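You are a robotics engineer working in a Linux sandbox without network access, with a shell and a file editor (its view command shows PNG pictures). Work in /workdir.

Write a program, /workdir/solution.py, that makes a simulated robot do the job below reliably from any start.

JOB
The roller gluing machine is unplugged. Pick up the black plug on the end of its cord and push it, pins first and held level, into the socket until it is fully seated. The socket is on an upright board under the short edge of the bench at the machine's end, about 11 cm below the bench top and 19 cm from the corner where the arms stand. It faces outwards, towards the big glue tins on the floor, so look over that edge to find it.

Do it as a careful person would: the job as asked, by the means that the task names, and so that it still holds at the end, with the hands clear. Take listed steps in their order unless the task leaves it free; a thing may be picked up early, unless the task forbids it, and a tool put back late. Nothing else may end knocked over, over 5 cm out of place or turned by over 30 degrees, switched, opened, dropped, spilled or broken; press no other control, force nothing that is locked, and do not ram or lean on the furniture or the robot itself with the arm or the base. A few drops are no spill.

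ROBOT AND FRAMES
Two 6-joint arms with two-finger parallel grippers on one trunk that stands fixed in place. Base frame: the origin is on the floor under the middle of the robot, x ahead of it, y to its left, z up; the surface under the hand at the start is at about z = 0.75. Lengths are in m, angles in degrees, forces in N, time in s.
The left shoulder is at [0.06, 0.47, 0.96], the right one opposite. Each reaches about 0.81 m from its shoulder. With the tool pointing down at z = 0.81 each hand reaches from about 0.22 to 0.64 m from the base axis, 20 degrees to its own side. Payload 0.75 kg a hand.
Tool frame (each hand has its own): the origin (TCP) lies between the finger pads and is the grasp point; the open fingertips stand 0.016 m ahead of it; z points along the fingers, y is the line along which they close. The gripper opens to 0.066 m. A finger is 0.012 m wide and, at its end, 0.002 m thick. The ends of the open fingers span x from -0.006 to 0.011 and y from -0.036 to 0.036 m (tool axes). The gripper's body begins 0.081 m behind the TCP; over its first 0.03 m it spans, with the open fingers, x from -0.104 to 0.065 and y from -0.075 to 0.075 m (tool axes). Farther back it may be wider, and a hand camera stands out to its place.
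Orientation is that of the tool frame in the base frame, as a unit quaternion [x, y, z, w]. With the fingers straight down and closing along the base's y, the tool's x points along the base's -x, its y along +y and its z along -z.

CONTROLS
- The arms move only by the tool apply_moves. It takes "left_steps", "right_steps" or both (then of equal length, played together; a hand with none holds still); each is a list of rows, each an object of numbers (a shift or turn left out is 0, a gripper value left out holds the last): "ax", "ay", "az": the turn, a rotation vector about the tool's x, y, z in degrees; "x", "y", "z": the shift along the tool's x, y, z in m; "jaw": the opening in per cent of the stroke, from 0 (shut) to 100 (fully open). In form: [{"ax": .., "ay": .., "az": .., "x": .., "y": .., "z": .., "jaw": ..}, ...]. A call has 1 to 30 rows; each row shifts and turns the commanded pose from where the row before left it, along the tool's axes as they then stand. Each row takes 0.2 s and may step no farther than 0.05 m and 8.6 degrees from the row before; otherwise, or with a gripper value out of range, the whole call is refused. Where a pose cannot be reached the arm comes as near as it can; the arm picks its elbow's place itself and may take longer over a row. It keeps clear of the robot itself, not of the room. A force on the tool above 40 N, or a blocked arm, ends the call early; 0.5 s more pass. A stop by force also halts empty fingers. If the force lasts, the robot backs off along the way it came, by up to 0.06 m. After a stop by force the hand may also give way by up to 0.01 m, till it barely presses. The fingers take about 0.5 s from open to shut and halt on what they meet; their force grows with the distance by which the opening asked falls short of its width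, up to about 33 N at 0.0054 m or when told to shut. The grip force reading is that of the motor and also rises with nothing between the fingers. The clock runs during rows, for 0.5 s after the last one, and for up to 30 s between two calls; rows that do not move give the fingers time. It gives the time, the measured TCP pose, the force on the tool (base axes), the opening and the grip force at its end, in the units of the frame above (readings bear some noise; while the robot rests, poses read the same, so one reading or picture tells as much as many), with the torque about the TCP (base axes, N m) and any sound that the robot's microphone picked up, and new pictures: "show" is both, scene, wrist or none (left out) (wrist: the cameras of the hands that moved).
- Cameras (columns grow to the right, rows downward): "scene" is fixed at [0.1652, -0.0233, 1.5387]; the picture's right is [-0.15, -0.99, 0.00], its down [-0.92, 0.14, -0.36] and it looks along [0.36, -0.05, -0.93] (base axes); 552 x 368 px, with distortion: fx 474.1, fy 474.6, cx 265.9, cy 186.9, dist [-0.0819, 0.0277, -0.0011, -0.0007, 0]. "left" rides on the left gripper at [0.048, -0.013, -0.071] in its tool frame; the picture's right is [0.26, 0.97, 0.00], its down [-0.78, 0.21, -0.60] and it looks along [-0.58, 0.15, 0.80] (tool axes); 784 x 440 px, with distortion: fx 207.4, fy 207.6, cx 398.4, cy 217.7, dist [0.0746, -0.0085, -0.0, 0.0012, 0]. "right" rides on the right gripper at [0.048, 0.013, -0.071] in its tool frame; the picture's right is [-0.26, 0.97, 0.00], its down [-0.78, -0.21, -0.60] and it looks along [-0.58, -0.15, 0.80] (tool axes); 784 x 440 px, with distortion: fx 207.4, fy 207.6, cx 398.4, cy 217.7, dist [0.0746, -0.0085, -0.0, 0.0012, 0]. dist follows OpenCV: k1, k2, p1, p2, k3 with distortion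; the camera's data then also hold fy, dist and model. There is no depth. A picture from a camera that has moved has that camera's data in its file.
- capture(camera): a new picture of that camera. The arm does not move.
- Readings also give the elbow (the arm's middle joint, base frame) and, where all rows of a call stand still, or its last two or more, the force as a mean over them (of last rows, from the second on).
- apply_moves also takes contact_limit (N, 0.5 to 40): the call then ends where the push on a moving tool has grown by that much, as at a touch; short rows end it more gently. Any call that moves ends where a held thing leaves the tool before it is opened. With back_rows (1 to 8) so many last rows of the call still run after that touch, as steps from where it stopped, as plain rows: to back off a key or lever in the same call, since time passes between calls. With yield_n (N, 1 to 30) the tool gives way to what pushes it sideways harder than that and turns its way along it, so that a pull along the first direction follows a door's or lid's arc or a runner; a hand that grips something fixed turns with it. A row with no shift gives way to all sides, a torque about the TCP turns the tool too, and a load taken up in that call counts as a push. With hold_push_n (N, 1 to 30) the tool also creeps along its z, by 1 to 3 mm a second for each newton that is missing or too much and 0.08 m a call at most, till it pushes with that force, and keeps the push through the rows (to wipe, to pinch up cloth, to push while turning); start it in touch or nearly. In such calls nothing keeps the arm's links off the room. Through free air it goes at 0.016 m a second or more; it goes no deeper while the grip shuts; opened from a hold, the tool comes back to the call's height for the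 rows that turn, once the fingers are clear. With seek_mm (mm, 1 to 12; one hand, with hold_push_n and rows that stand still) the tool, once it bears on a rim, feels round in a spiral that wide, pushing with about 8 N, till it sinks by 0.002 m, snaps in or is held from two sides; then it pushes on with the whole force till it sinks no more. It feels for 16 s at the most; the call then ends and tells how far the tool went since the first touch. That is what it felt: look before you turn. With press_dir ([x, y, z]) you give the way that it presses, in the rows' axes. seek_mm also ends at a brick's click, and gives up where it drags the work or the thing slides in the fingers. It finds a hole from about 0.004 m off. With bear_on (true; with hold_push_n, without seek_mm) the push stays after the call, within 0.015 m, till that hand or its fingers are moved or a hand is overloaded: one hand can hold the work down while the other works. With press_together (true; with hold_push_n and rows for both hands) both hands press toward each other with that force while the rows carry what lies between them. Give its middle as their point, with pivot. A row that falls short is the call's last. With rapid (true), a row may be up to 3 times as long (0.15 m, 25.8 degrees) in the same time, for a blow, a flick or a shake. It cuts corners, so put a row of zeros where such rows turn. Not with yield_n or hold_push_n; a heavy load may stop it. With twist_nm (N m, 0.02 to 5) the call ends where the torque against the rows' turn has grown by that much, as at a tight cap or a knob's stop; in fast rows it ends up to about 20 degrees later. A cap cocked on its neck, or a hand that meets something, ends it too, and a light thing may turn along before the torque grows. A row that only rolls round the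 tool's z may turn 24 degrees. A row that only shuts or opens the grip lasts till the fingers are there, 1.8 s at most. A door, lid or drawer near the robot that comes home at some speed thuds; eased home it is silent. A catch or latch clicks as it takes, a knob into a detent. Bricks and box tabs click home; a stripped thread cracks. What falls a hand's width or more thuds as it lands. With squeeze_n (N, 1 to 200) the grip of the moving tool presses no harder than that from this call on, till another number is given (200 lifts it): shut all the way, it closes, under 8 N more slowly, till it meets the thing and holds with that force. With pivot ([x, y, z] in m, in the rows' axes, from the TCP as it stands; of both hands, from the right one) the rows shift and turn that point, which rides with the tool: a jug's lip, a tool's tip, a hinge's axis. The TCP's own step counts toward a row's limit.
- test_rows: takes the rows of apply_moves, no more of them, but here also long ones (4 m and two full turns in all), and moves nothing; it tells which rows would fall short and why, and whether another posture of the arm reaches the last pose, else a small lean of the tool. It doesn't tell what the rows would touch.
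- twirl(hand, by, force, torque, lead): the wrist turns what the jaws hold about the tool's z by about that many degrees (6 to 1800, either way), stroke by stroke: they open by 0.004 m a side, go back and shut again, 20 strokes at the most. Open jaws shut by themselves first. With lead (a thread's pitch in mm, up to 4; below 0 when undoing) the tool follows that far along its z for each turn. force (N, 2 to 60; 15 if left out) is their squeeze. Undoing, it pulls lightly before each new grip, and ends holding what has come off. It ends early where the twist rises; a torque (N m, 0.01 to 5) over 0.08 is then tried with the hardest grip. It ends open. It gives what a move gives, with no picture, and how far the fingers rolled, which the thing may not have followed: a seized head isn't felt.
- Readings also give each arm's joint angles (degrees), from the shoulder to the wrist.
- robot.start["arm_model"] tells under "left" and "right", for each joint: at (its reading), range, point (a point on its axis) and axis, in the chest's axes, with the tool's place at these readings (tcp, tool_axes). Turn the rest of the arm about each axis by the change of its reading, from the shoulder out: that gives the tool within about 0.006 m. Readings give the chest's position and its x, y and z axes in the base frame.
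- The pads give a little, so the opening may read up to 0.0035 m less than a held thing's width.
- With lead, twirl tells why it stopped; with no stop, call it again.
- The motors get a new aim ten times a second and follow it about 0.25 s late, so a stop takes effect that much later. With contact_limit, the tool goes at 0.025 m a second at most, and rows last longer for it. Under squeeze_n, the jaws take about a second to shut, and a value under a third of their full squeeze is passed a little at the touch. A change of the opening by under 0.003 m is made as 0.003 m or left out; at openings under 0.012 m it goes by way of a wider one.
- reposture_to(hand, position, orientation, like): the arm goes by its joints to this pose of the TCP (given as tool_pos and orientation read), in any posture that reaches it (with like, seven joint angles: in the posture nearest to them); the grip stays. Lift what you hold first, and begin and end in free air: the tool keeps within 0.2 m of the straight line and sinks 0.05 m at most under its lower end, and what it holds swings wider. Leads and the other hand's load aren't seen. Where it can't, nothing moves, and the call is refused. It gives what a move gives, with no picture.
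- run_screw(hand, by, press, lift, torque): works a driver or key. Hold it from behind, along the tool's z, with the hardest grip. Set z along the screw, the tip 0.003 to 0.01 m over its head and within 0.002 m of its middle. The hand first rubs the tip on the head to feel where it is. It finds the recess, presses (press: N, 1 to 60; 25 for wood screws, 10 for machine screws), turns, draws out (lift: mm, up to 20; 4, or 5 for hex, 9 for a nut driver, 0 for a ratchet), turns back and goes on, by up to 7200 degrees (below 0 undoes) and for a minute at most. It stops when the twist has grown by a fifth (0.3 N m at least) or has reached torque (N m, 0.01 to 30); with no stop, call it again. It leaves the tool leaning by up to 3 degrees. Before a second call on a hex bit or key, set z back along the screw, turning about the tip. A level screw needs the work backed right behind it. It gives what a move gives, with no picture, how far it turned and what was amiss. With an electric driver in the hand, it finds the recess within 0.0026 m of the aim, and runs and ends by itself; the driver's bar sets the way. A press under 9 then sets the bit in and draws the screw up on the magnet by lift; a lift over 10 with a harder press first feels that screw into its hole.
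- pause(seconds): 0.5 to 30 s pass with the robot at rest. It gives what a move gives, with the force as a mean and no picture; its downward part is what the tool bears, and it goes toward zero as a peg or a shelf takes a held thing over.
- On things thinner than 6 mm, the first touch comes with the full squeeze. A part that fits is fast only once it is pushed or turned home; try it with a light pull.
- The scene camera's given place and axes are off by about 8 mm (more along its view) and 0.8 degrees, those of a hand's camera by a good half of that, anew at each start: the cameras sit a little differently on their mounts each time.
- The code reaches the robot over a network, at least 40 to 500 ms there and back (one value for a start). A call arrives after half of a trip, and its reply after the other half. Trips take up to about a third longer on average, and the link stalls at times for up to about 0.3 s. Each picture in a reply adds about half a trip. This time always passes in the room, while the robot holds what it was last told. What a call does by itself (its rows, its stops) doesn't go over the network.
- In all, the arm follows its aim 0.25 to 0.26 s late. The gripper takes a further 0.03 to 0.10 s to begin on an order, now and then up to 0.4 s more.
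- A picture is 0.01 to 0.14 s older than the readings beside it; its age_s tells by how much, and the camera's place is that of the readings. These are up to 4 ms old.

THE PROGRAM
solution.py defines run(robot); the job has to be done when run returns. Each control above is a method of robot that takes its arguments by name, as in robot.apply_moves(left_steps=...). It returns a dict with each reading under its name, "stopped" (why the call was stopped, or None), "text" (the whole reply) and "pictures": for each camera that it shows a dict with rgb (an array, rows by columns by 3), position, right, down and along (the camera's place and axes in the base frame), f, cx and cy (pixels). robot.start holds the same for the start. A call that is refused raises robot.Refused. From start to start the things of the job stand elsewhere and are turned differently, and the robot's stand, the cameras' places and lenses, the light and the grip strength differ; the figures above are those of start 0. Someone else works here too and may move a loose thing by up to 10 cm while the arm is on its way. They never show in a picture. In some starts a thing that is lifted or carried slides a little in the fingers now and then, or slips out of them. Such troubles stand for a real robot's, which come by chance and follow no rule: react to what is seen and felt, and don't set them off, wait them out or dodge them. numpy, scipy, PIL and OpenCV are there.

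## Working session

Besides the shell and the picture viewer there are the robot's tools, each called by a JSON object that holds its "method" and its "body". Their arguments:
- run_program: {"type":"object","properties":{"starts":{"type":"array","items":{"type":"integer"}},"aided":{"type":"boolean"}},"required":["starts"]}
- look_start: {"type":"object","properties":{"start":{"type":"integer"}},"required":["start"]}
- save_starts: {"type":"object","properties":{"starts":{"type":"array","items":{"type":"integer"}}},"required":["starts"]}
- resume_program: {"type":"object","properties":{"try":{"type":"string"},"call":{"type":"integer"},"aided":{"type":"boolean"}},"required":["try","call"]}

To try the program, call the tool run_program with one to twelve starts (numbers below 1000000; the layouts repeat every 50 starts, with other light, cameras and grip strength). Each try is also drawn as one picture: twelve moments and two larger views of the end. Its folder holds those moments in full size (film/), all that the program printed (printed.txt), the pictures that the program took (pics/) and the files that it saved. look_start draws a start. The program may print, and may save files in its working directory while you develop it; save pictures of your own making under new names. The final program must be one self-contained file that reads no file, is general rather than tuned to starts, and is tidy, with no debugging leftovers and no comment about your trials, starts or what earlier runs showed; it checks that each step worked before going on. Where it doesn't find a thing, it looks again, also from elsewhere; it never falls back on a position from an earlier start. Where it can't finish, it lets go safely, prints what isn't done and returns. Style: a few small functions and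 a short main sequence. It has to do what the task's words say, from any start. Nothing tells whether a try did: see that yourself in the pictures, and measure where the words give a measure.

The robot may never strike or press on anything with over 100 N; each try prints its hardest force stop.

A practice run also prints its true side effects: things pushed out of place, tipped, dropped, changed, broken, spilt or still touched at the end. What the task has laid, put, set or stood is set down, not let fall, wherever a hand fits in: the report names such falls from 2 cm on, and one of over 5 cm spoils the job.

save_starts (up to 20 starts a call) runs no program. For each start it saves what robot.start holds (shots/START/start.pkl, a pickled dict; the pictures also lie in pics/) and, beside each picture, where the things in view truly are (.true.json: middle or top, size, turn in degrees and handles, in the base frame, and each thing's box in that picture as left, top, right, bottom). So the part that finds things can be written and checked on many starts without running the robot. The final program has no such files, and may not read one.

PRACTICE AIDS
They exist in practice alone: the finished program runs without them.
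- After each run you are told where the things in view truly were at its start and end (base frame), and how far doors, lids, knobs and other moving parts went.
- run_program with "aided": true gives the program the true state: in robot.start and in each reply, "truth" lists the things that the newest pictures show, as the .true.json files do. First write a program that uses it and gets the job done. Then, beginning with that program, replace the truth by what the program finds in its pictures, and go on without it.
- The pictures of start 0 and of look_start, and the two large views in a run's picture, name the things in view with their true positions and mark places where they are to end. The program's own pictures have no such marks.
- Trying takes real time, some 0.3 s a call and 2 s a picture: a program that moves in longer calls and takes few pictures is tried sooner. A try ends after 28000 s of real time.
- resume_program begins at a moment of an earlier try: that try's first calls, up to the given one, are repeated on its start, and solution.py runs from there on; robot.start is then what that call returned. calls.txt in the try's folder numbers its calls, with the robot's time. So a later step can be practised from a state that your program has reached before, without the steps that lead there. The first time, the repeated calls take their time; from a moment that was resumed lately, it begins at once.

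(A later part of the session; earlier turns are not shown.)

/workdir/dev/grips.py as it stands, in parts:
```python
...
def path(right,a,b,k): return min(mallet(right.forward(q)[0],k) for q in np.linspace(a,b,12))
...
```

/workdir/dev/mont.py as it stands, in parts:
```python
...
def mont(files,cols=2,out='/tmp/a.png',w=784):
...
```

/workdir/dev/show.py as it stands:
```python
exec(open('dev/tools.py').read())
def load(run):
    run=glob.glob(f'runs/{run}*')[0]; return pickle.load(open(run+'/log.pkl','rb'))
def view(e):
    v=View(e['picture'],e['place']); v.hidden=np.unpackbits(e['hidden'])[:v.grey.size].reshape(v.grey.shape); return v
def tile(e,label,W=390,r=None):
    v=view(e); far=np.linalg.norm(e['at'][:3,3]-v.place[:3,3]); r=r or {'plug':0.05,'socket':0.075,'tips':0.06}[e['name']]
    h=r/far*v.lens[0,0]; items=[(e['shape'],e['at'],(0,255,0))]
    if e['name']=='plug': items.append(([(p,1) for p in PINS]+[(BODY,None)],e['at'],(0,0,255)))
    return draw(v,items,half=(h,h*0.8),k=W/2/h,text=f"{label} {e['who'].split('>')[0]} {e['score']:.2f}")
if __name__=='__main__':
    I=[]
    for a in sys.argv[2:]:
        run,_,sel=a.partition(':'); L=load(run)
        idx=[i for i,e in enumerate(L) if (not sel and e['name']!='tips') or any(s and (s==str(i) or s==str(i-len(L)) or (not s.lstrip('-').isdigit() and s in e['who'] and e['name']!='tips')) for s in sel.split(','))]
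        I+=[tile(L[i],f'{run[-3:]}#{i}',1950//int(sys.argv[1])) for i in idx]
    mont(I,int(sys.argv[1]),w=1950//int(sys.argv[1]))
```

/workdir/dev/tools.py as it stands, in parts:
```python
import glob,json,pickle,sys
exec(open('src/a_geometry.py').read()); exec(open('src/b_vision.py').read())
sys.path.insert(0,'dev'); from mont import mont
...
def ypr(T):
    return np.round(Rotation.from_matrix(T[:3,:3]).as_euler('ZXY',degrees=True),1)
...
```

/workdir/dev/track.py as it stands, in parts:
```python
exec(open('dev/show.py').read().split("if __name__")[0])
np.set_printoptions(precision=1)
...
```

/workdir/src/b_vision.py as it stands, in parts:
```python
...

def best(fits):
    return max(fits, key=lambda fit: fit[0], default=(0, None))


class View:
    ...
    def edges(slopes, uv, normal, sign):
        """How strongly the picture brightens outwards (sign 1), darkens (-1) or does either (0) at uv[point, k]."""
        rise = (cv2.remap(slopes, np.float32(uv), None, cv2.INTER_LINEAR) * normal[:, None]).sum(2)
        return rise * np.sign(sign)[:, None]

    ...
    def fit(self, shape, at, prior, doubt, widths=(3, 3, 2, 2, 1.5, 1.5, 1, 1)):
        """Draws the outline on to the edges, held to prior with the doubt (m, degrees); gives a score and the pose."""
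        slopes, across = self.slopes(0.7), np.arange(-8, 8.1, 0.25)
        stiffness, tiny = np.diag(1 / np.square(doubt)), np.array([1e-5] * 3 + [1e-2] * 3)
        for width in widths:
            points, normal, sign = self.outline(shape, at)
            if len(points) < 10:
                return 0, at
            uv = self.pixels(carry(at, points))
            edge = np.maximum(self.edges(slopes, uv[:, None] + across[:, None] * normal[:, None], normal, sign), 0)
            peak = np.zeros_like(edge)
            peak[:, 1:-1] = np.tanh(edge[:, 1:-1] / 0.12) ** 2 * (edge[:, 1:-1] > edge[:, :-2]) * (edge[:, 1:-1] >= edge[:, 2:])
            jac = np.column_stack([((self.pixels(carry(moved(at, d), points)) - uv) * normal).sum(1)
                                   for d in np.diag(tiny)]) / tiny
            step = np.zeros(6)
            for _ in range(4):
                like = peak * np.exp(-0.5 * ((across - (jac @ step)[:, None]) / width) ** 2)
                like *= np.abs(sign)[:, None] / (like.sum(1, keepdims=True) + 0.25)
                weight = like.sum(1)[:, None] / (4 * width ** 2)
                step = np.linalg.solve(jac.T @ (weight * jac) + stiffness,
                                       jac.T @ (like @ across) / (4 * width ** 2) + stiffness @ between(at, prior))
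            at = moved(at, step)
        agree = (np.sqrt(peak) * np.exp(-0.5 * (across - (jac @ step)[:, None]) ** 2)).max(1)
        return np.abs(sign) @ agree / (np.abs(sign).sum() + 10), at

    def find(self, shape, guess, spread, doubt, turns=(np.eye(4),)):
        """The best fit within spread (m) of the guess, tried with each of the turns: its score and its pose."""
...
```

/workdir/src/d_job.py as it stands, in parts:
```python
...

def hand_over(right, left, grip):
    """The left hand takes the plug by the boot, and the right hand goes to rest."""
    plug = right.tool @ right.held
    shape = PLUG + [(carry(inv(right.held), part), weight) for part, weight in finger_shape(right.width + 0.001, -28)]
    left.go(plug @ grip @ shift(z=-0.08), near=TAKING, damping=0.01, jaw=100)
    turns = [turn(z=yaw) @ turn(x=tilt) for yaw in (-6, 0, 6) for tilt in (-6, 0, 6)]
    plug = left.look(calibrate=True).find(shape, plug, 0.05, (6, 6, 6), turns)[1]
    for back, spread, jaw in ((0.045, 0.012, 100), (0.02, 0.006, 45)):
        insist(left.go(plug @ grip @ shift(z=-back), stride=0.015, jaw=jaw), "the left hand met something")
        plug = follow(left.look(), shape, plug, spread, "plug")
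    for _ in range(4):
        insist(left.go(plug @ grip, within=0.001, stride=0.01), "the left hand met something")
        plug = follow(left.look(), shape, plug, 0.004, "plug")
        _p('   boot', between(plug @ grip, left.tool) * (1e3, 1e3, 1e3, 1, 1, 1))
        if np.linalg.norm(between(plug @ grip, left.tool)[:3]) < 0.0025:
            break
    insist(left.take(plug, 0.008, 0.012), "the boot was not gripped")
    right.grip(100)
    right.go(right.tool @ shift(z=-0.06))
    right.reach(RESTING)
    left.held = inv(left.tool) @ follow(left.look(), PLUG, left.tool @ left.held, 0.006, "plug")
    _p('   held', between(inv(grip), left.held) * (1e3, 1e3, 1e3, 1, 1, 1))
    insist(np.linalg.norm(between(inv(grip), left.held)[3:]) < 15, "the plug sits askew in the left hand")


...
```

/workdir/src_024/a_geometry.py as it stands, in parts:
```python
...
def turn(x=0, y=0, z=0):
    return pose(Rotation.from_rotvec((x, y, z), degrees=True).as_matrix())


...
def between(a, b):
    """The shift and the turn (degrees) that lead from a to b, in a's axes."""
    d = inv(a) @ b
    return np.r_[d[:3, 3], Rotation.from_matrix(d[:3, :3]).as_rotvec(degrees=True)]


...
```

View /tmp/a.png

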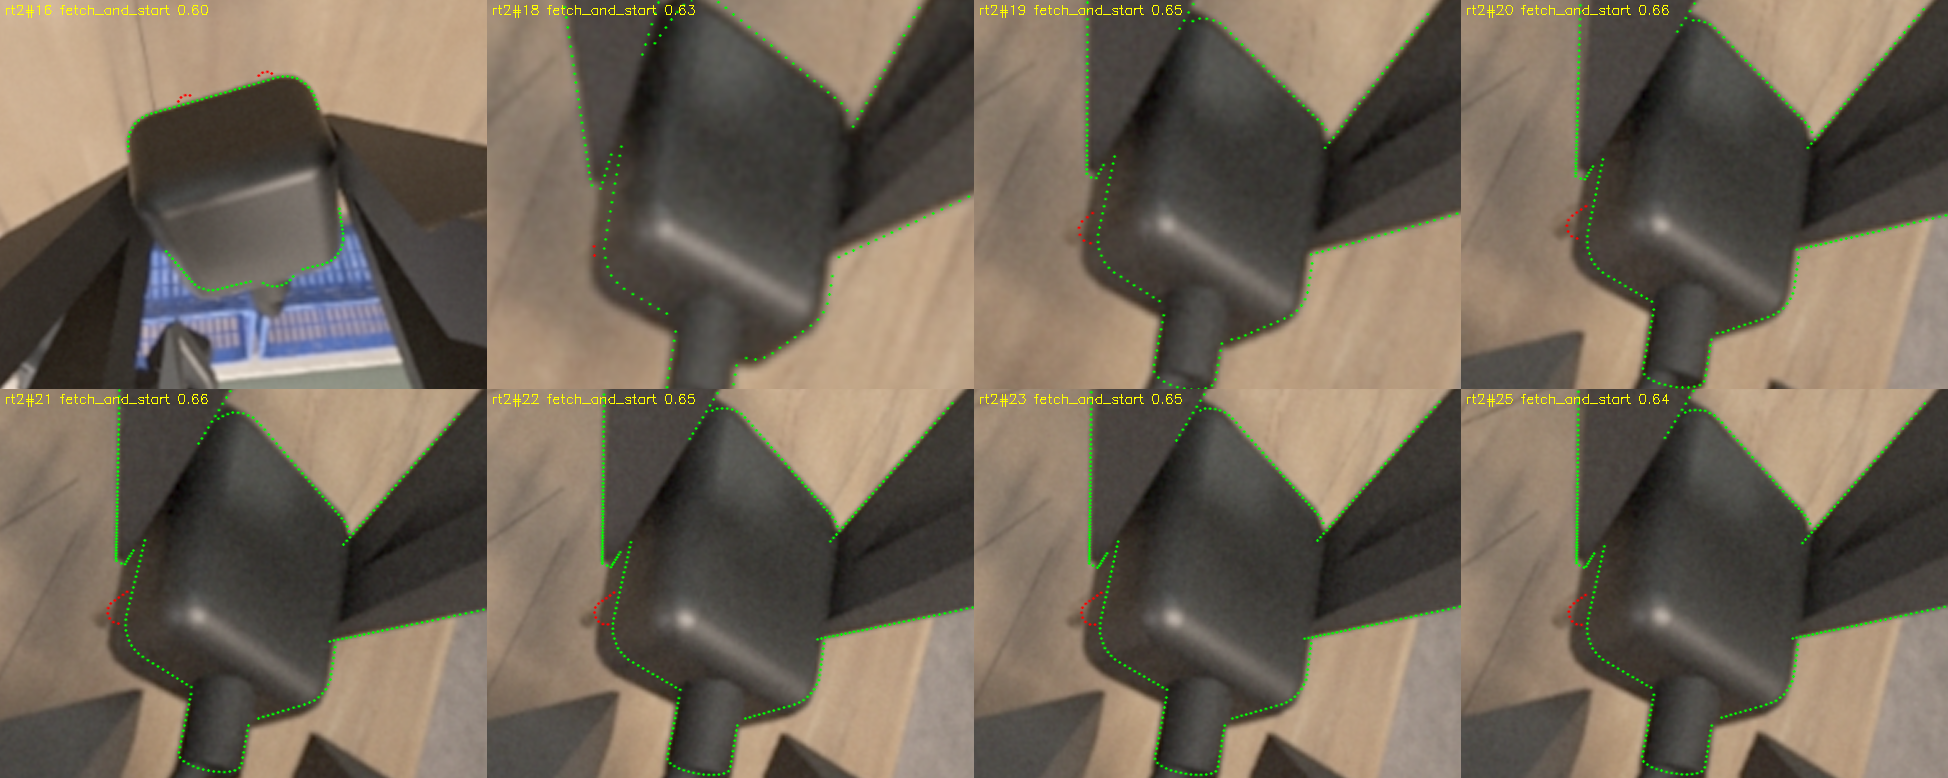

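```bash
cd /workdir && python - <<'EOF'
p='src/b_vision.py'; s=open(p).read()
old="            edge = np.maximum(self.edges(slopes, uv[:, None] + across[:, None] * normal[:, None], normal, sign), 0)\n"
new="""            outward = (across - GLARE * np.sign(sign)[:, None])[..., None] * normal[:, None]
            edge = np.maximum(self.edges(slopes, uv[:, None] + outward, normal, sign), 0)
"""
assert old in s
s=s.replace(old,new).replace("def best(fits):","GLARE = 0.35        # pixels by which the bright side of an edge spreads over the dark one\n\n\ndef best(fits):")
open(p,'w').write(s)
EOF
cat > /tmp/t.py <<'EOF'
exec(open('dev/show.py').read().rsplit("if __name__",1)[0]); np.set_printoptions(precision=1); import os
I=[]
for run in sorted(glob.glob('runs/02[3-5]_*')):
    run=os.path.basename(run); L=load(run); H=[e for e in L if 'hand_over' in e['who'] and len(e['shape'])>2 and e['name']=='plug']
    if not H: continue
    calls=sorted({e['call'] for e in H})[:4]; line=run
    for c in calls:
        e=max([e for e in H if e['call']==c],key=lambda e:e['score']); v=view(e)
        alone=e['shape'][:2]+[(p,None) for p,w in e['shape'][2:]]
        sc,at=v.find(alone,e['at'],0.004,(5,5,5),[turn(z=a)@turn(x=b) for a in (-6,0,6) for b in (-6,0,6)])
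        s0=v.fit(alone,e['at'],e['at'],(1e-6,)*3+(1e-3,)*3,(1,))[0]
        line+=f"\n    {e['score']:.2f} {s0:.2f}>{sc:.2f} {between(e['at'],at)*(1e3,1e3,1e3,1,1,1)} {ypr(at)} T{e['truth'].get('roller gluing machine plug',{}).get('yaw')}"
    print(line)
    I.append(tile(dict(e,shape=alone,at=at,score=sc),run[-6:],390))
mont(I[:15],5,w=390)
EOF
python /tmp/t.py
```

```text
023_start1
    0.74 0.69>0.74 [-1.4 -1.9  1.8 -2.1 -1.8 -1.8] [-163.6   -5.4  -10.2] T-160.0
    0.76 0.70>0.75 [-0.6 -0.8  0.8  1.4  1.2  1. ] [-158.9   -1.3   -5.1] T-160.0
    0.75 0.71>0.75 [-0.5 -0.6  0.6  0.1  0.4  0. ] [-159.5   -2.    -5.1] T-160.0
    0.80 0.74>0.80 [-0.5 -0.4  0.5 -0.1 -0.1 -0.3] [-160.6   -0.6   -5.5] T-160.0
023_start2
    0.45 0.43>0.45 [-0.4 -1.1  0.9 -0.2 -1.  -0.5] [-175.2    6.4   -3.7] T-165.0
023_start5
    0.75 0.71>0.77 [-0.8 -0.8  1.   0.1 -0.7 -0.2] [-157.6    3.3   -2.2] T-159.0
    0.76 0.72>0.77 [-0.5 -0.6  0.6  0.4  0.2  0.3] [-155.6    6.    -0.8] T-159.0
    0.76 0.73>0.76 [-0.4 -0.6  0.6 -0.8 -0.4 -0.7] [-156.     5.3   -0.8] T-159.0
    0.78 0.73>0.78 [-0.5 -0.6  0.7 -0.5 -0.6 -0.5] [-156.4    6.4   -2.1] T-159.0
023_start9
    0.71 0.67>0.73 [-0.6 -0.8  0.4  2.1  1.1  2.1] [-169.5   -4.5    3.6] T-165.0
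    0.76 0.71>0.76 [-0.9 -0.9  1.  -0.7  0.  -0.7] [-169.    -4.2    6.3] T-165.0
    0.74 0.71>0.76 [-0.4 -0.4  0.4 -0.6 -0.6 -0.7] [-168.5   -3.7    7.2] T-165.0
    0.83 0.79>0.83 [-0.2 -0.4  0.3 -0.  -0.9 -1.1] [-170.4   -2.4    5.7] T-165.0
024_start3
    0.78 0.74>0.77 [-0.4 -0.3  0.2  1.6  0.7  2.6] [-164.3   -4.3   -1.8] T-166.0
    0.74 0.68>0.77 [-0.6 -0.5  0.4  1.3  0.6  2.4] [-164.8   -4.9   -1.8] T-166.0
    0.69 0.63>0.77 [-0.8 -0.6  0.5  1.1  1.   2.4] [-164.8   -5.5   -1.5] T-166.0
    0.65 0.61>0.77 [-0.7 -0.5  0.4  1.4  1.1  2.6] [-164.5   -5.1   -1. ] T-166.0
024_start4
    0.80 0.69>0.74 [-1.  -0.3  1.  -1.6 -1.  -0.2] [-157.6   -1.    -5.3] T-158.0
    0.78 0.69>0.74 [-1.8 -1.6  2.1 -4.  -2.3 -1.7] [-159.7   -3.9   -6.3] T-158.0
    0.75 0.67>0.75 [-1.1 -0.9  1.1  0.3  1.   1.1] [-156.5   -0.2   -2.4] T-158.0
    0.71 0.63>0.74 [-1.  -0.8  0.9  0.3  0.8  0.9] [-157.    -0.6   -1.9] T-158.0
024_start9
    0.69 0.60>0.73 [-1.2  0.2  0.6 -3.8 -1.5 -0.7] [-168.    -8.8   -1.5] T-164.0
    0.66 0.52>0.69 [-0.5  1.1 -0.2 -1.  -0.9  1.5] [-166.8   -7.3    1.4] T-164.0
    0.64 0.47>0.71 [-1.4 -0.7  1.8 -5.   2.2  2.3] [-166.5   -6.2    1.4] T-164.0
    0.62 0.45>0.72 [-0.6  1.2 -0.3  0.2  1.4  2.3] [-166.1   -6.1    4.2] T-164.0
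025_start10
    0.77 0.69>0.76 [-1.  -0.3  1.1 -4.   0.5 -0.3] [-156.4    2.2   -2.4] T-160.0
    0.73 0.66>0.76 [-0.7 -0.2  0.7 -2.1  1.7  0.1] [-155.5    3.9   -1.4] T-160.0
    0.71 0.64>0.75 [-1.2 -0.7  1.2 -3.2  1.8 -0.3] [-156.1    2.3   -1.3] T-160.0
    0.68 0.64>0.76 [-0.9 -0.2  0.7 -1.6  2.5  0.7] [-155.1    3.3   -0.4] T-160.0
025_start13
    0.73 0.65>0.75 [-0.7 -0.1  1.4 -5.8  0.7 -2.9] [-165.2   -0.7   -1.3] T-164.0
    0.66 0.59>0.75 [ 0.1  1.1 -0.3 -0.1  3.   0.9] [-161.     4.2    1.3] T-164.0
    0.65 0.56>0.75 [-0.1  0.8  0.1 -1.6  3.  -0.6] [-162.2    3.     1.1] T-164.0
    0.62 0.55>0.76 [ 0.   0.8 -0.1 -0.8  3.4  0.1] [-161.6    3.1    2.1] T-164.0
025_start2
    0.63 0.44>0.72 [-4.  -5.3  4.   4.4  0.7  5. ] [-160.7    4.     5.2] T-166.0
    0.65 0.41>0.75 [-5.5 -6.1  4.6  1.5  0.9  4.6] [-160.     1.9    4.7] T-166.0
    0.66 0.42>0.75 [-5.  -4.9  3.6  0.4  1.6  3.6] [-160.     1.3    4.9] T-166.0
    0.66 0.40>0.73 [-5.  -5.8  3.7  1.6  0.7  5. ] [-160.     1.8    4.9] T-166.0
025_start7
    0.80 0.72>0.77 [-0.9 -1.9  1.9 -3.8 -0.5 -1.8] [-175.3   -1.4   -3.9] T-173.0
    0.77 0.68>0.74 [-1.1 -0.8  0.9 -1.4  0.1  0.5] [-173.1   -1.9   -3.2] T-173.0
    0.74 0.66>0.76 [-1.3 -1.1  1.1 -0.9  0.7  0.7] [-172.9   -2.4   -2.3] T-173.0
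    0.69 0.62>0.75 [-1.  -0.8  0.7  0.3  1.3  1.7] [-171.7   -1.6   -1.4] T-173.0
```

View /tmp/a.png

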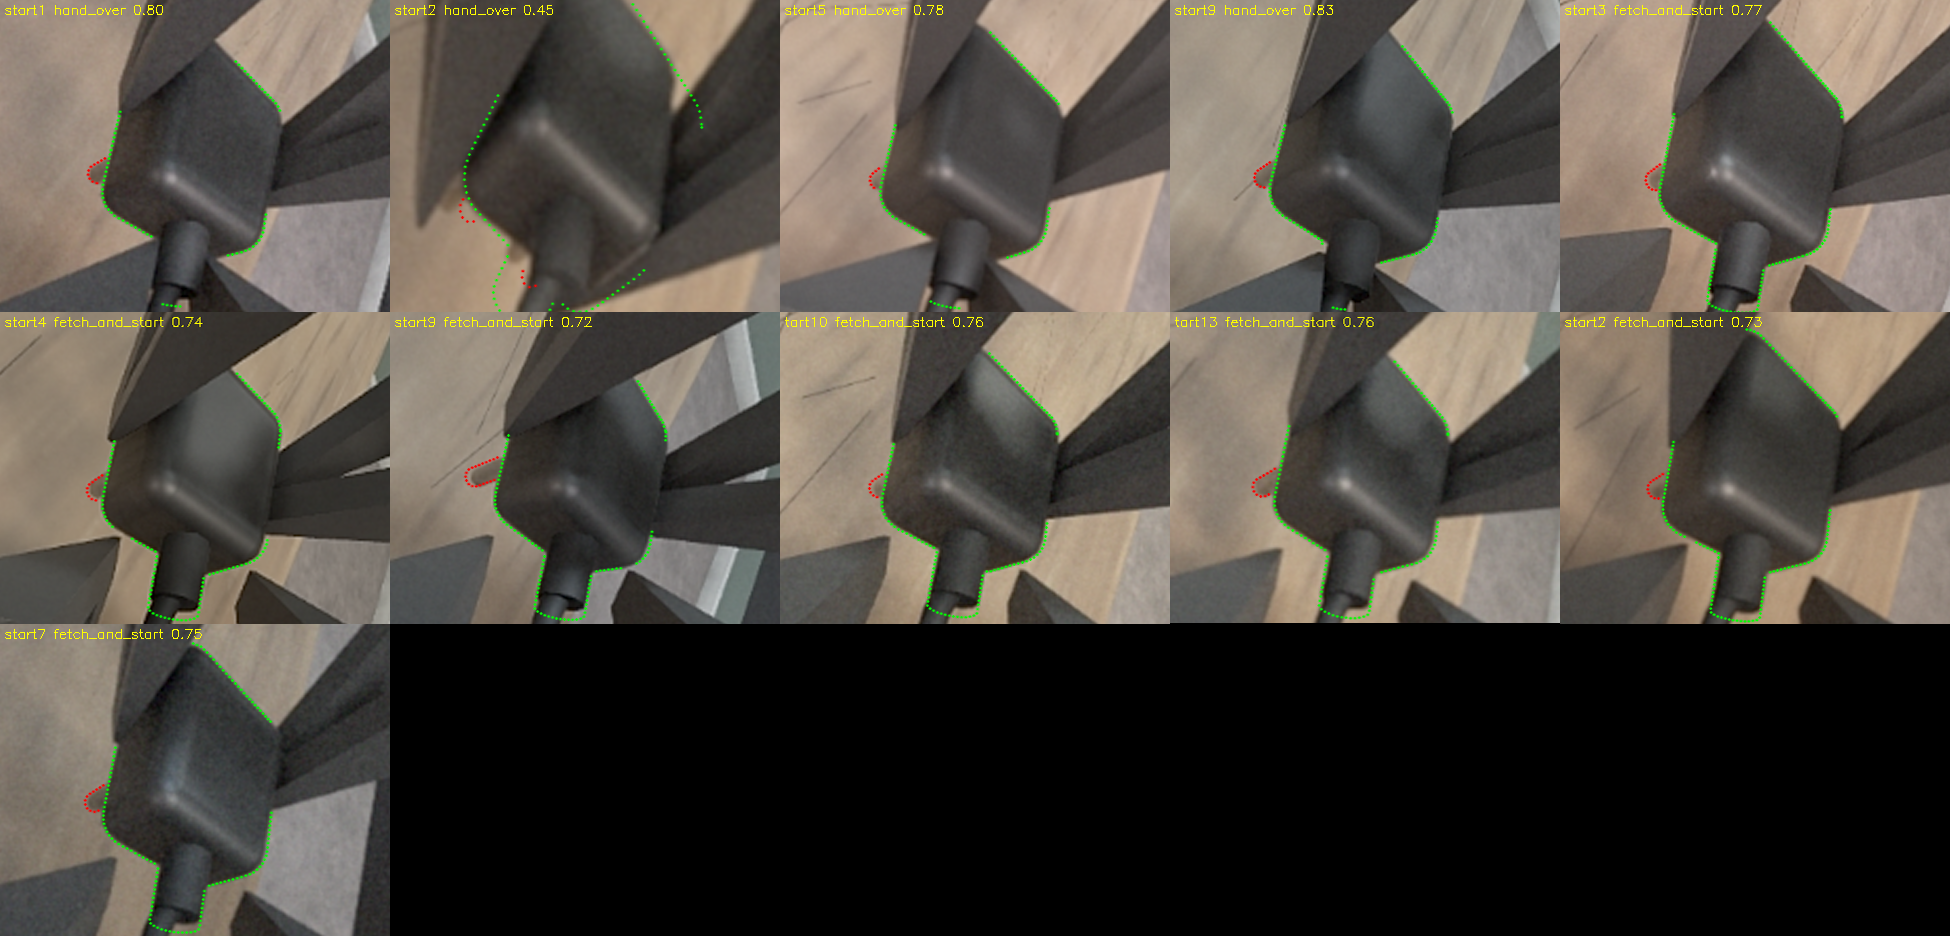

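```bash
cd /workdir && wc -l src/*.py && cat src/a_geometry.py src/b_vision.py
```

```text
  102 src/a_geometry.py
  165 src/b_vision.py
  176 src/c_arm.py
  304 src/d_job.py
   51 src/z_debug.py
  798 total
import itertools

import cv2
import numpy as np
from scipy.optimize import least_squares
from scipy.spatial.transform import Rotation

MM = 0.001


# ---------------------------------------------------------------- poses (4 x 4 matrices)

def pose(axes=np.eye(3), origin=(0, 0, 0)):
    return np.vstack([np.column_stack([axes, origin]), [0, 0, 0, 1]])


def shift(x=0, y=0, z=0):
    return pose(origin=(x, y, z))


def turn(x=0, y=0, z=0):
    return pose(Rotation.from_rotvec((x, y, z), degrees=True).as_matrix())


def aim(z, x):
    """The turn whose z axis is z and whose x axis is nearest to x."""
    z, y = unit(z), unit(np.cross(z, x))
    return pose(np.column_stack([np.cross(y, z), y, z]))


def unit(v):
    return np.asarray(v) / (np.linalg.norm(v, axis=-1, keepdims=True) + 1e-12)


def inv(a):
    return np.linalg.inv(a)


def carry(a, points):
    return np.asarray(points) @ a[:3, :3].T + a[:3, 3]


def between(a, b):
    """The shift and the turn (degrees) that lead from a to b, in a's axes."""
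    d = inv(a) @ b
    return np.r_[d[:3, 3], Rotation.from_matrix(d[:3, :3]).as_rotvec(degrees=True)]


def moved(a, by):
    return a @ shift(*by[:3]) @ turn(*by[3:])


def heading(a):
    return np.degrees(np.arctan2(a[1, 0], a[0, 0]))


# ---------------------------------------------------------------- shapes (convex parts, as points)

def rounded(corners, radius):
    k = np.arange(150) + 0.5
    z, angle = 1 - k / 75, 2.39996 * k
    ball = np.column_stack([np.sqrt(1 - z * z) * np.cos(angle), np.sqrt(1 - z * z) * np.sin(angle), z])
    return (np.array(corners, float)[:, None] + radius * ball).reshape(-1, 3) * MM


def block(x, y, z, radius):
    return rounded(list(itertools.product(*[(a + radius, b - radius) for a, b in (x, y, z)])), radius)


def ring(centre, radius, axis):
    angle = np.linspace(0, 2 * np.pi, 24, endpoint=False)
    circle = radius * np.column_stack([np.cos(angle), np.sin(angle), 0 * angle])
    return (np.roll(circle, axis + 1, 1) + centre) * MM


def fingers(width, front, back):
    """The two wedges of a gripper between two depths (mm) along the tool's z."""
    tip, root = np.array([-2.2, 7.9, 0.35, 2.0]), np.array([-17.7, 17.6, 4.35, 20.4])
    cuts = [(tip + (root - tip) * (16 - z) / 46, z) for z in (front, back)]
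    return [np.array([(x, side * (width / 2 / MM + y), z) for cut, z in cuts for x in cut[:2] for y in cut[2:]]) * MM
            for side in (1, -1)]


def finger_shape(width, back):
    """The fingers' outline from their tips to a depth (mm) along the tool's z."""
    return [(part, 1) for part in fingers(width, 16, back)] + [(part, None) for part in fingers(width, back + 1, -60)]


# A shape lists its parts with a weight for their outlines: above 0 for a dark part, below 0 for a bright one,
# None for a part that only hides others.
# The plug's origin is the middle of its body, its pins point along -z and its cord along -y.
# The socket's origin is the middle of its face, and its z points out of the face.
BODY = block((-18, 18), (-20, 20), (-12, 12), 6)
BOOT = np.vstack([ring((0, y, 0), 5.5, 1) for y in (-18, -35.5)])
PINS = [rounded([(x, 0, -12), (x, 0, -28.7)], 2.3) for x in (-9.5, 9.5)]
PLUG = [(BODY, 1), (BOOT, 1)]
SOCKET = [(block((-42, 42), (-42, 42), (-9.5, 0), 3), -0.5)] + [(ring((x, 0, 0.4), 2.65, 2), 3) for x in (-9.5, 9.5)]
PIN_TIPS = shift(z=-0.031)
HAND = block((-110, 75), (-85, 85), (-230, 20), 5)
HAND_CORNERS = np.array([(x, side * y, z) for side in (1, -1) for x, y, z in
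                         ((22, 75, -81), (-22, 75, -81), (65, 25, -67), (-104, 25, -95))]) * MM
BENCH = 0.75


# ---------------------------------------------------------------- seeing

GLARE = 0.35        # pixels by which the bright side of an edge spreads over the dark one


def best(fits):
    return max(fits, key=lambda fit: fit[0], default=(0, None))


class View:
    """A picture, the camera that took it, and the fitting of outlines to its edges."""

    def __init__(self, picture, place=None):
        axes = np.column_stack([picture[k] for k in ("right", "down", "along")])
        self.place = pose(axes, picture["position"]) if place is None else place
        self.lens = np.array([[picture["f"], 0, picture["cx"]], [0, picture["fy"], picture["cy"]], [0, 0, 1]])
        self.dist = np.array(picture["dist"], float)
        self.rgb = np.asarray(picture["rgb"], np.float32)
        self.grey = self.rgb @ np.float32([0.45, 0.45, 0.1])
        self.level = cv2.GaussianBlur(self.grey, (0, 0), 5) + 15
        self.size = np.array(self.grey.shape[::-1])
        self.hidden = np.zeros(self.grey.shape, np.uint8)

    def pixels(self, points):
        p = carry(inv(self.place), points)
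        xy = p[:, :2] / np.maximum(p[:, 2:], 0.2 * np.linalg.norm(p, axis=1, keepdims=True))
        r2 = np.minimum((xy * xy).sum(1, keepdims=True), 4)
        xy = xy * (1 + self.dist[0] * r2 + self.dist[1] * r2 * r2) + r2 * self.dist[3:1:-1] \
            + 2 * xy * (xy @ self.dist[3:1:-1])[:, None]
        return xy * self.lens.diagonal()[:2] + self.lens[:2, 2]

    def rays(self, pixels):
        xy = cv2.undistortPoints(np.float64(pixels).reshape(-1, 1, 2), self.lens, self.dist)[:, 0]
        return np.column_stack([xy, np.ones(len(xy))]) @ self.place[:3, :3].T

    def cover(self, parts, margin=0):
        mask = np.zeros(self.grey.shape, np.uint8)
        for part in parts:
            hull = np.int32(np.round(cv2.convexHull(np.float32(self.pixels(part)))))
            cv2.fillConvexPoly(mask, hull, 1)
            if margin:
                cv2.polylines(mask, [hull], True, 1, 2 * margin)
        return mask

    def outline(self, shape, at):
        """Points on the shape's outline (own frame), their outward normals in the picture, and their signs."""
        found, hulls = [], []
        for part, sign in shape:
            uv = self.pixels(carry(at, part))
            k = cv2.convexHull(np.float32(uv), returnPoints=False)[:, 0]
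            hulls.append(uv[k])
            if sign is not None:
                k = np.r_[k, k[0]]
                run = np.r_[0, np.cumsum(np.linalg.norm(np.diff(uv[k], axis=0), axis=1))]
                s = np.arange(0, run[-1], 2.0)
                on, ahead, behind = (np.column_stack([np.interp((s + d) % run[-1], run, c)
                                                      for c in np.column_stack([uv[k], part[k]]).T])
                                     for d in (0, 1, -1))
                normal = unit((ahead - behind)[:, 1::-1] * (1, -1))
                found.append(np.column_stack([on, normal, np.full(len(s), sign), np.full(len(s), len(hulls) - 1)]))
        found = np.vstack(found)
        found = found[np.all((found[:, :2] > 3) & (found[:, :2] < self.size - 4), axis=1)]
        for i, hull in enumerate(hulls):
            sides = unit((np.roll(hull, -1, 0) - hull)[:, ::-1] * (1, -1))
            outside = (found[:, :2] @ sides.T - (hull * sides).sum(1)).max(1) > 1.5
            found = found[outside | (found[:, 8] == i) | (found[:, 7] * (shape[i][1] or 0) < 0)]
        found = found[self.hidden[np.int32(found[:, 1]), np.int32(found[:, 0])] == 0]
        return found[:, 2:5], found[:, 5:7], found[:, 7]

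    def slopes(self, blur):
        soft = cv2.GaussianBlur(self.grey, (0, 0), blur)
        return np.dstack(np.gradient(soft)[::-1]) * (blur + 0.7) / self.level[..., None]

    @staticmethod
    def edges(slopes, uv, normal, sign):
        """How strongly the picture brightens outwards (sign 1), darkens (-1) or does either (0) at uv[point, k]."""
        rise = (cv2.remap(slopes, np.float32(uv), None, cv2.INTER_LINEAR) * normal[:, None]).sum(2)
        return rise * np.sign(sign)[:, None]

    def search(self, shape, guesses, reach, keep=4):
        """Slides each guess across the picture by up to reach pixels; gives the best poses."""
        slopes, ranked = self.slopes(1.8), []
        steps = np.array(list(itertools.product(np.arange(-reach, reach + 1, 2.0), repeat=2)))
        for at in guesses:
            points, normal, sign = (a[::2] for a in self.outline(shape, at))
            if len(points) > 8:
                uv = self.pixels(carry(at, points))[:, None] + steps
                score = np.abs(sign) @ np.tanh(self.edges(slopes, uv, normal, sign) / 0.15) / (np.abs(sign).sum() + 8)
                here = self.pixels([at[:3, 3]])[0]
                rays = unit(self.rays([here, here + steps[score.argmax()]]))
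                slide = (rays[1] - rays[0]) * np.linalg.norm(at[:3, 3] - self.place[:3, 3])
                ranked.append((score.max(), shift(*slide) @ at))
        return [at for _, at in sorted(ranked, key=lambda r: -r[0])[:keep]]

    def fit(self, shape, at, prior, doubt, widths=(3, 3, 2, 2, 1.5, 1.5, 1, 1)):
        """Draws the outline on to the edges, held to prior with the doubt (m, degrees); gives a score and the pose."""
        slopes, across = self.slopes(0.7), np.arange(-8, 8.1, 0.25)
        stiffness, tiny = np.diag(1 / np.square(doubt)), np.array([1e-5] * 3 + [1e-2] * 3)
        for width in widths:
            points, normal, sign = self.outline(shape, at)
            if len(points) < 10:
                return 0, at
            uv = self.pixels(carry(at, points))
            outward = (across - GLARE * np.sign(sign)[:, None])[..., None] * normal[:, None]
            edge = np.maximum(self.edges(slopes, uv[:, None] + outward, normal, sign), 0)
            peak = np.zeros_like(edge)
            peak[:, 1:-1] = np.tanh(edge[:, 1:-1] / 0.12) ** 2 * (edge[:, 1:-1] > edge[:, :-2]) * (edge[:, 1:-1] >= edge[:, 2:])
            jac = np.column_stack([((self.pixels(carry(moved(at, d), points)) - uv) * normal).sum(1)
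                                   for d in np.diag(tiny)]) / tiny
            step = np.zeros(6)
            for _ in range(4):
                like = peak * np.exp(-0.5 * ((across - (jac @ step)[:, None]) / width) ** 2)
                like *= np.abs(sign)[:, None] / (like.sum(1, keepdims=True) + 0.25)
                weight = like.sum(1)[:, None] / (4 * width ** 2)
                step = np.linalg.solve(jac.T @ (weight * jac) + stiffness,
                                       jac.T @ (like @ across) / (4 * width ** 2) + stiffness @ between(at, prior))
            at = moved(at, step)
        agree = (np.sqrt(peak) * np.exp(-0.5 * (across - (jac @ step)[:, None]) ** 2)).max(1)
        return np.abs(sign) @ agree / (np.abs(sign).sum() + 10), at

    def find(self, shape, guess, spread, doubt, turns=(np.eye(4),)):
        """The best fit within spread (m) of the guess, tried with each of the turns: its score and its pose."""
        sight = guess[:3, 3] - self.place[:3, 3]
        far = np.linalg.norm(sight)
        depths = 0.03 * np.arange(-int(spread / far / 0.03), int(spread / far / 0.03) + 1)
        guesses = [shift(*sight * depth) @ guess @ other for depth in depths for other in turns]
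        starts = self.search(shape, guesses, 2 * np.ceil(0.6 * spread / far * self.lens[0, 0]), keep=6)
        return best([(0, guess)] + [self.fit(shape, at, at, [spread] * 3 + list(doubt)) for at in starts])

    def from_above(self, low, high, level):
        """A map of the level plane between two corners, 2 mm a pixel: its points and how wood-like each looks."""
        x, y = np.meshgrid(np.arange(low[0], high[0], 2 * MM), np.arange(low[1], high[1], 2 * MM))
        points = np.dstack([x, y, np.full(x.shape, level)])
        uv = np.float32(self.pixels(points.reshape(-1, 3)).reshape(*x.shape, 2))
        logs = np.log(cv2.GaussianBlur(self.rgb, (0, 0), 0.8) + 12)
        woody = np.minimum(logs[..., 1], np.log(180)) + 2 * (logs[..., 0] - logs[..., 2])
        woody[self.hidden > 0] = np.nan
        return points, cv2.remap(np.float32(woody), uv, None, cv2.INTER_NEAREST, borderValue=np.nan)


def dark_spots(view):
    """Places on the bench where a dark, plug-sized thing has bare wood round it, the likeliest first."""
    points, woody = view.from_above((0.15, -0.5), (0.75, 0.22), BENCH + 0.025)

    def round_about(radius):
        angles = np.linspace(0, 2 * np.pi, 24, endpoint=False)
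        steps = np.int32(np.round(radius * np.column_stack([np.cos(angles), np.sin(angles)])))
        return np.sort([np.roll(woody, step, (0, 1)) for step in steps], axis=0)

    score = np.nan_to_num(round_about(21)[7] - np.maximum(round_about(6)[20], round_about(2)[20]))
    score[np.isnan(round_about(21)[17])] = 0
    score = cv2.GaussianBlur(score, (0, 0), 2)
    peaks = (score == cv2.dilate(score, np.ones((31, 31)))) & (score > 0.15)
    return points[peaks][np.argsort(-score[peaks])]


def clutter_round(view, spot):
    """Marks what differs from the bare wood round a spot on the bench."""
    logs = np.log(cv2.medianBlur(np.uint8(view.rgb), 13) + 12.0)
    logs -= np.median(logs[view.cover([spot + ring((0, 0, 0), 60, 2)]) > 0], axis=0)
    differs = (np.abs(logs).max(2) > 0.5) | (np.ptp(logs, axis=2) > 0.14)
    differs[view.cover([spot + ring((0, 0, 0), 40, 2)]) > 0] = False
    return cv2.dilate(np.uint8(differs), np.ones((21, 21)))
```

```bash
cd /workdir && cat src/c_arm.py
```

```text
# ---------------------------------------------------------------- moving

STIFFNESS = np.array([2.8, 3.2, 4.0, 1.5, 2.0, 1.0])    # N m for each degree that a joint is off its aim
SAG = np.array([0.1, 0.9, -0.15, 0, 0.25, 0])                   # degrees by which a joint rests beyond its aim
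FRICTION = np.array([0.25, 1.35, 0.35, 0.35, 0.4, 0.3])   # degrees of aim that pass before a joint follows
JOINTS = [0, 1, 3, 4, 5, 6]
STRETCHED = 50


class Chain:
    """The kinematics of one arm."""

    def __init__(self, start, side):
        model = start["arm_model"][side]
        chest = pose(np.transpose(start["chest axes"]), start["chest position"])
        self.zero = np.array(model["at"])[JOINTS]
        self.low, self.high = np.array(model["range"])[JOINTS].T
        self.axes = unit(np.array(model["axis"])[JOINTS] @ chest[:3, :3].T)
        self.points = carry(chest, model["point"])[JOINTS]
        self.end = chest @ pose(Rotation.from_matrix(np.transpose(model["tool_axes"])).as_matrix(), model["tcp"])

    def forward(self, joints):
        """The tool's pose and the Jacobian."""
        link, axes, points = np.eye(4), [], []
        spins = Rotation.from_rotvec(self.axes * (joints - self.zero)[:, None], degrees=True).as_matrix()
        for axis, point, spin in zip(self.axes, self.points, spins):
            axes.append(link[:3, :3] @ axis)
            points.append(carry(link, point))
            link = link @ pose(spin, point - spin @ point)
        tool = link @ self.end
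        return tool, np.vstack([np.cross(axes, tool[:3, 3] - points).T, np.transpose(axes)])

    def solve(self, goal, joints):
        """The joints near the given ones that put the tool at goal, or None."""
        for _ in range(60):
            tool, jac = self.forward(joints)
            miss = np.r_[goal[:3, 3] - tool[:3, 3], Rotation.from_matrix(goal[:3, :3] @ tool[:3, :3].T).as_rotvec()]
            if np.abs(miss).max() < 1e-5:
                return joints
            step = np.degrees(np.linalg.solve(jac.T @ jac + 1e-5 * np.eye(6), jac.T @ miss))
            joints = joints + step * min(1, 20 / np.abs(step).max())
            joints[2] = max(joints[2], 3)
        return None

    def nearest(self, goal, held, joints, damping=0.1):
        """The joints near the given ones that bring what the tool holds nearest to goal, its place before its turn."""
        def misses(trial):
            miss = between(goal, self.forward(trial)[0] @ held)
            return np.r_[3 * miss[:3] / MM, miss[3:], damping * (trial - joints)]

        low, high = self.low + 0.4, np.clip(joints, self.high - 0.4, self.high) + 1e-6
        return least_squares(misses, np.clip(joints, low, high), bounds=(low, high), xtol=1e-6).x

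    def postures(self, goal):
        """All elbow-up postures for goal within the joints' ranges."""
        heading = np.degrees(np.arctan2(*(goal[:3, 3] - self.points[0])[1::-1]))
        here = np.degrees(np.arctan2(*(self.end[:3, 3] - self.points[0])[1::-1]))
        first = self.solve(goal, np.array([self.zero[0] + self.axes[0, 2] * (heading - here), 40, 70, 0, 50, 0]))
        if first is None:
            return []
        both = [first, first * (1, 1, 1, 1, -1, 1) + (0, 0, 0, 180, 0, 180)]
        both = [(joints + 180) % 360 - 180 for joints in both]
        return [joints for joints in both if np.all((self.low < joints) & (joints < self.high))]


class Trouble(Exception):
    """A step did not work."""


def insist(worked, otherwise):
    if not worked:
        raise Trouble(otherwise)


class Arm(Chain):
    """One arm: moves planned in its joints, with their friction allowed for, and its hand's camera."""

    def __init__(self, robot, side):
        super().__init__(robot.start, side)
        self.robot, self.side = robot, side
        self.lead = np.array([FRICTION, -FRICTION]) - SAG
        self.mount, self.mount_score = None, 0
        self.held, self.taken_at = None, None
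        self.note(robot.start)
        self.sent = self.joints

    def note(self, reply):
        self.reply = reply
        self.tool = pose(Rotation.from_quat(reply[self.side + "_orientation"]).as_matrix(), reply[self.side + "_tool_pos"])
        self.width = reply[self.side + "_width"]
        angles = np.array(reply[self.side + "_joint angles"], float)[JOINTS]
        joints = self.solve(self.tool, angles)
        self.joints = angles if joints is None else joints

    def drive(self, aims, jaw=None, rest=0, stride=0.04, **options):
        """Leads the joints' aims straight to new ones; tells whether the move ran to its end."""
        aims = np.clip(aims, self.low + 0.05, self.high - 0.05)
        for count in itertools.count(1):
            path = [self.forward(joints)[0] for joints in np.linspace(self.sent, aims, count + 1)]
            steps = np.array([between(a, b) for a, b in zip(path, path[1:])])
            if np.all(np.linalg.norm(steps.reshape(-1, 2, 3), axis=2) < (stride, 7.5)):
                break
        rows = [dict(zip(("x", "y", "z", "ax", "ay", "az"), map(float, step))) for step in steps] + [{}] * rest
        if jaw is not None:
            rows[0]["jaw"] = jaw
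        for part in np.array_split(rows, (len(rows) + 29) // 30):
            self.note(self.robot.apply_moves(**{self.side + "_steps": list(part)}, **options))
            if self.reply["stopped"] or "out of reach" in self.reply["text"]:
                self.sent = self.joints
                return False
        self.sent = aims
        return True

    def lead_to(self, joints, **options):
        """One move to these joints, aiming past them by what each joint is known to lag."""
        before, miss = self.joints, joints - self.joints
        done = self.drive(np.where(np.abs(miss) < 0.08, self.sent, joints + np.where(miss > 0, *self.lead)), **options)
        lag = np.clip(self.sent - self.joints, -2 * FRICTION - SAG, 2 * FRICTION - SAG)
        for lead, way in zip(self.lead, (1, -1)) if done else ():
            learnt = np.where(way * (self.joints - before) > 0.1, (lead + lag) / 2, way * np.maximum(way * lead, way * lag))
            lead[:] = np.where(way * miss > 0.08, learnt, lead)
        return done

    def reach(self, joints, within=1.0, **options):
        """Moves to these joints and, given a tolerance (m), corrects till the tool rests that near.
        With the elbow nearly straight, friction alone can read as a blow, so a stop there is not final."""
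        for _ in range(4):
            done = self.lead_to(joints, **options)
            near = np.linalg.norm(between(self.tool, self.forward(joints)[0])[:3]) < within
            if (done and near) or (not done and self.joints[2] > STRETCHED):
                break
        return done

    def go(self, goal, held=np.eye(4), near=None, damping=0.1, **options):
        """Moves what the tool holds to goal, in the posture that it has or in one near the given joints."""
        return self.reach(self.nearest(goal, held, self.joints if near is None else np.array(near, float), damping), **options)

    def press(self, goal, held, force):
        """Aims the joints so that what the tool holds, held up short of goal, pushes with the force (N, base axes)."""
        joints = self.nearest(goal, held, self.joints, 0.5)
        tool, jac = self.forward(joints)
        torques = jac.T @ np.r_[force, np.cross(tool[:3, :3] @ held[:3, 3], force)]
        onward = self.nearest(shift(*0.005 * unit(force)) @ goal, held, joints, 0.5) - joints
        return self.drive(joints + np.where(onward > -0.02, *self.lead) + torques / STIFFNESS, rest=2)

    def relax(self):
        return self.drive(self.joints - SAG, rest=1)

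    def grip(self, jaw):
        self.drive(self.sent, jaw=jaw, rest=2)
        self.held = None

    def take(self, thing, narrowest, widest):
        """Shuts the fingers on a thing at this pose; tells whether they met it."""
        self.grip(0)
        if narrowest < self.width < widest:
            self.held, self.taken_at = inv(self.tool) @ thing, self.joints
        return self.holds()

    def holds(self):
        return self.held is not None and self.width > 0.006

    def look(self, calibrate=False):
        """A picture from the hand. The open fingertips in it can show how the camera really sits on the hand."""
        self.drive(self.sent, show="wrist")
        view = View(self.reply["pictures"][self.side])
        if calibrate:
            score, seen = view.find(finger_shape(self.width, -20), self.tool, 0.016, (0.3, 0.3, 0.3))
            if score > self.mount_score:
                self.mount, self.mount_score = inv(seen) @ view.place, score
        if self.mount is not None:
            view.place = self.tool @ self.mount
        view.hidden = view.cover([carry(self.tool, part) for part in fingers(self.width, 16, -60)], 3)
        return view
```

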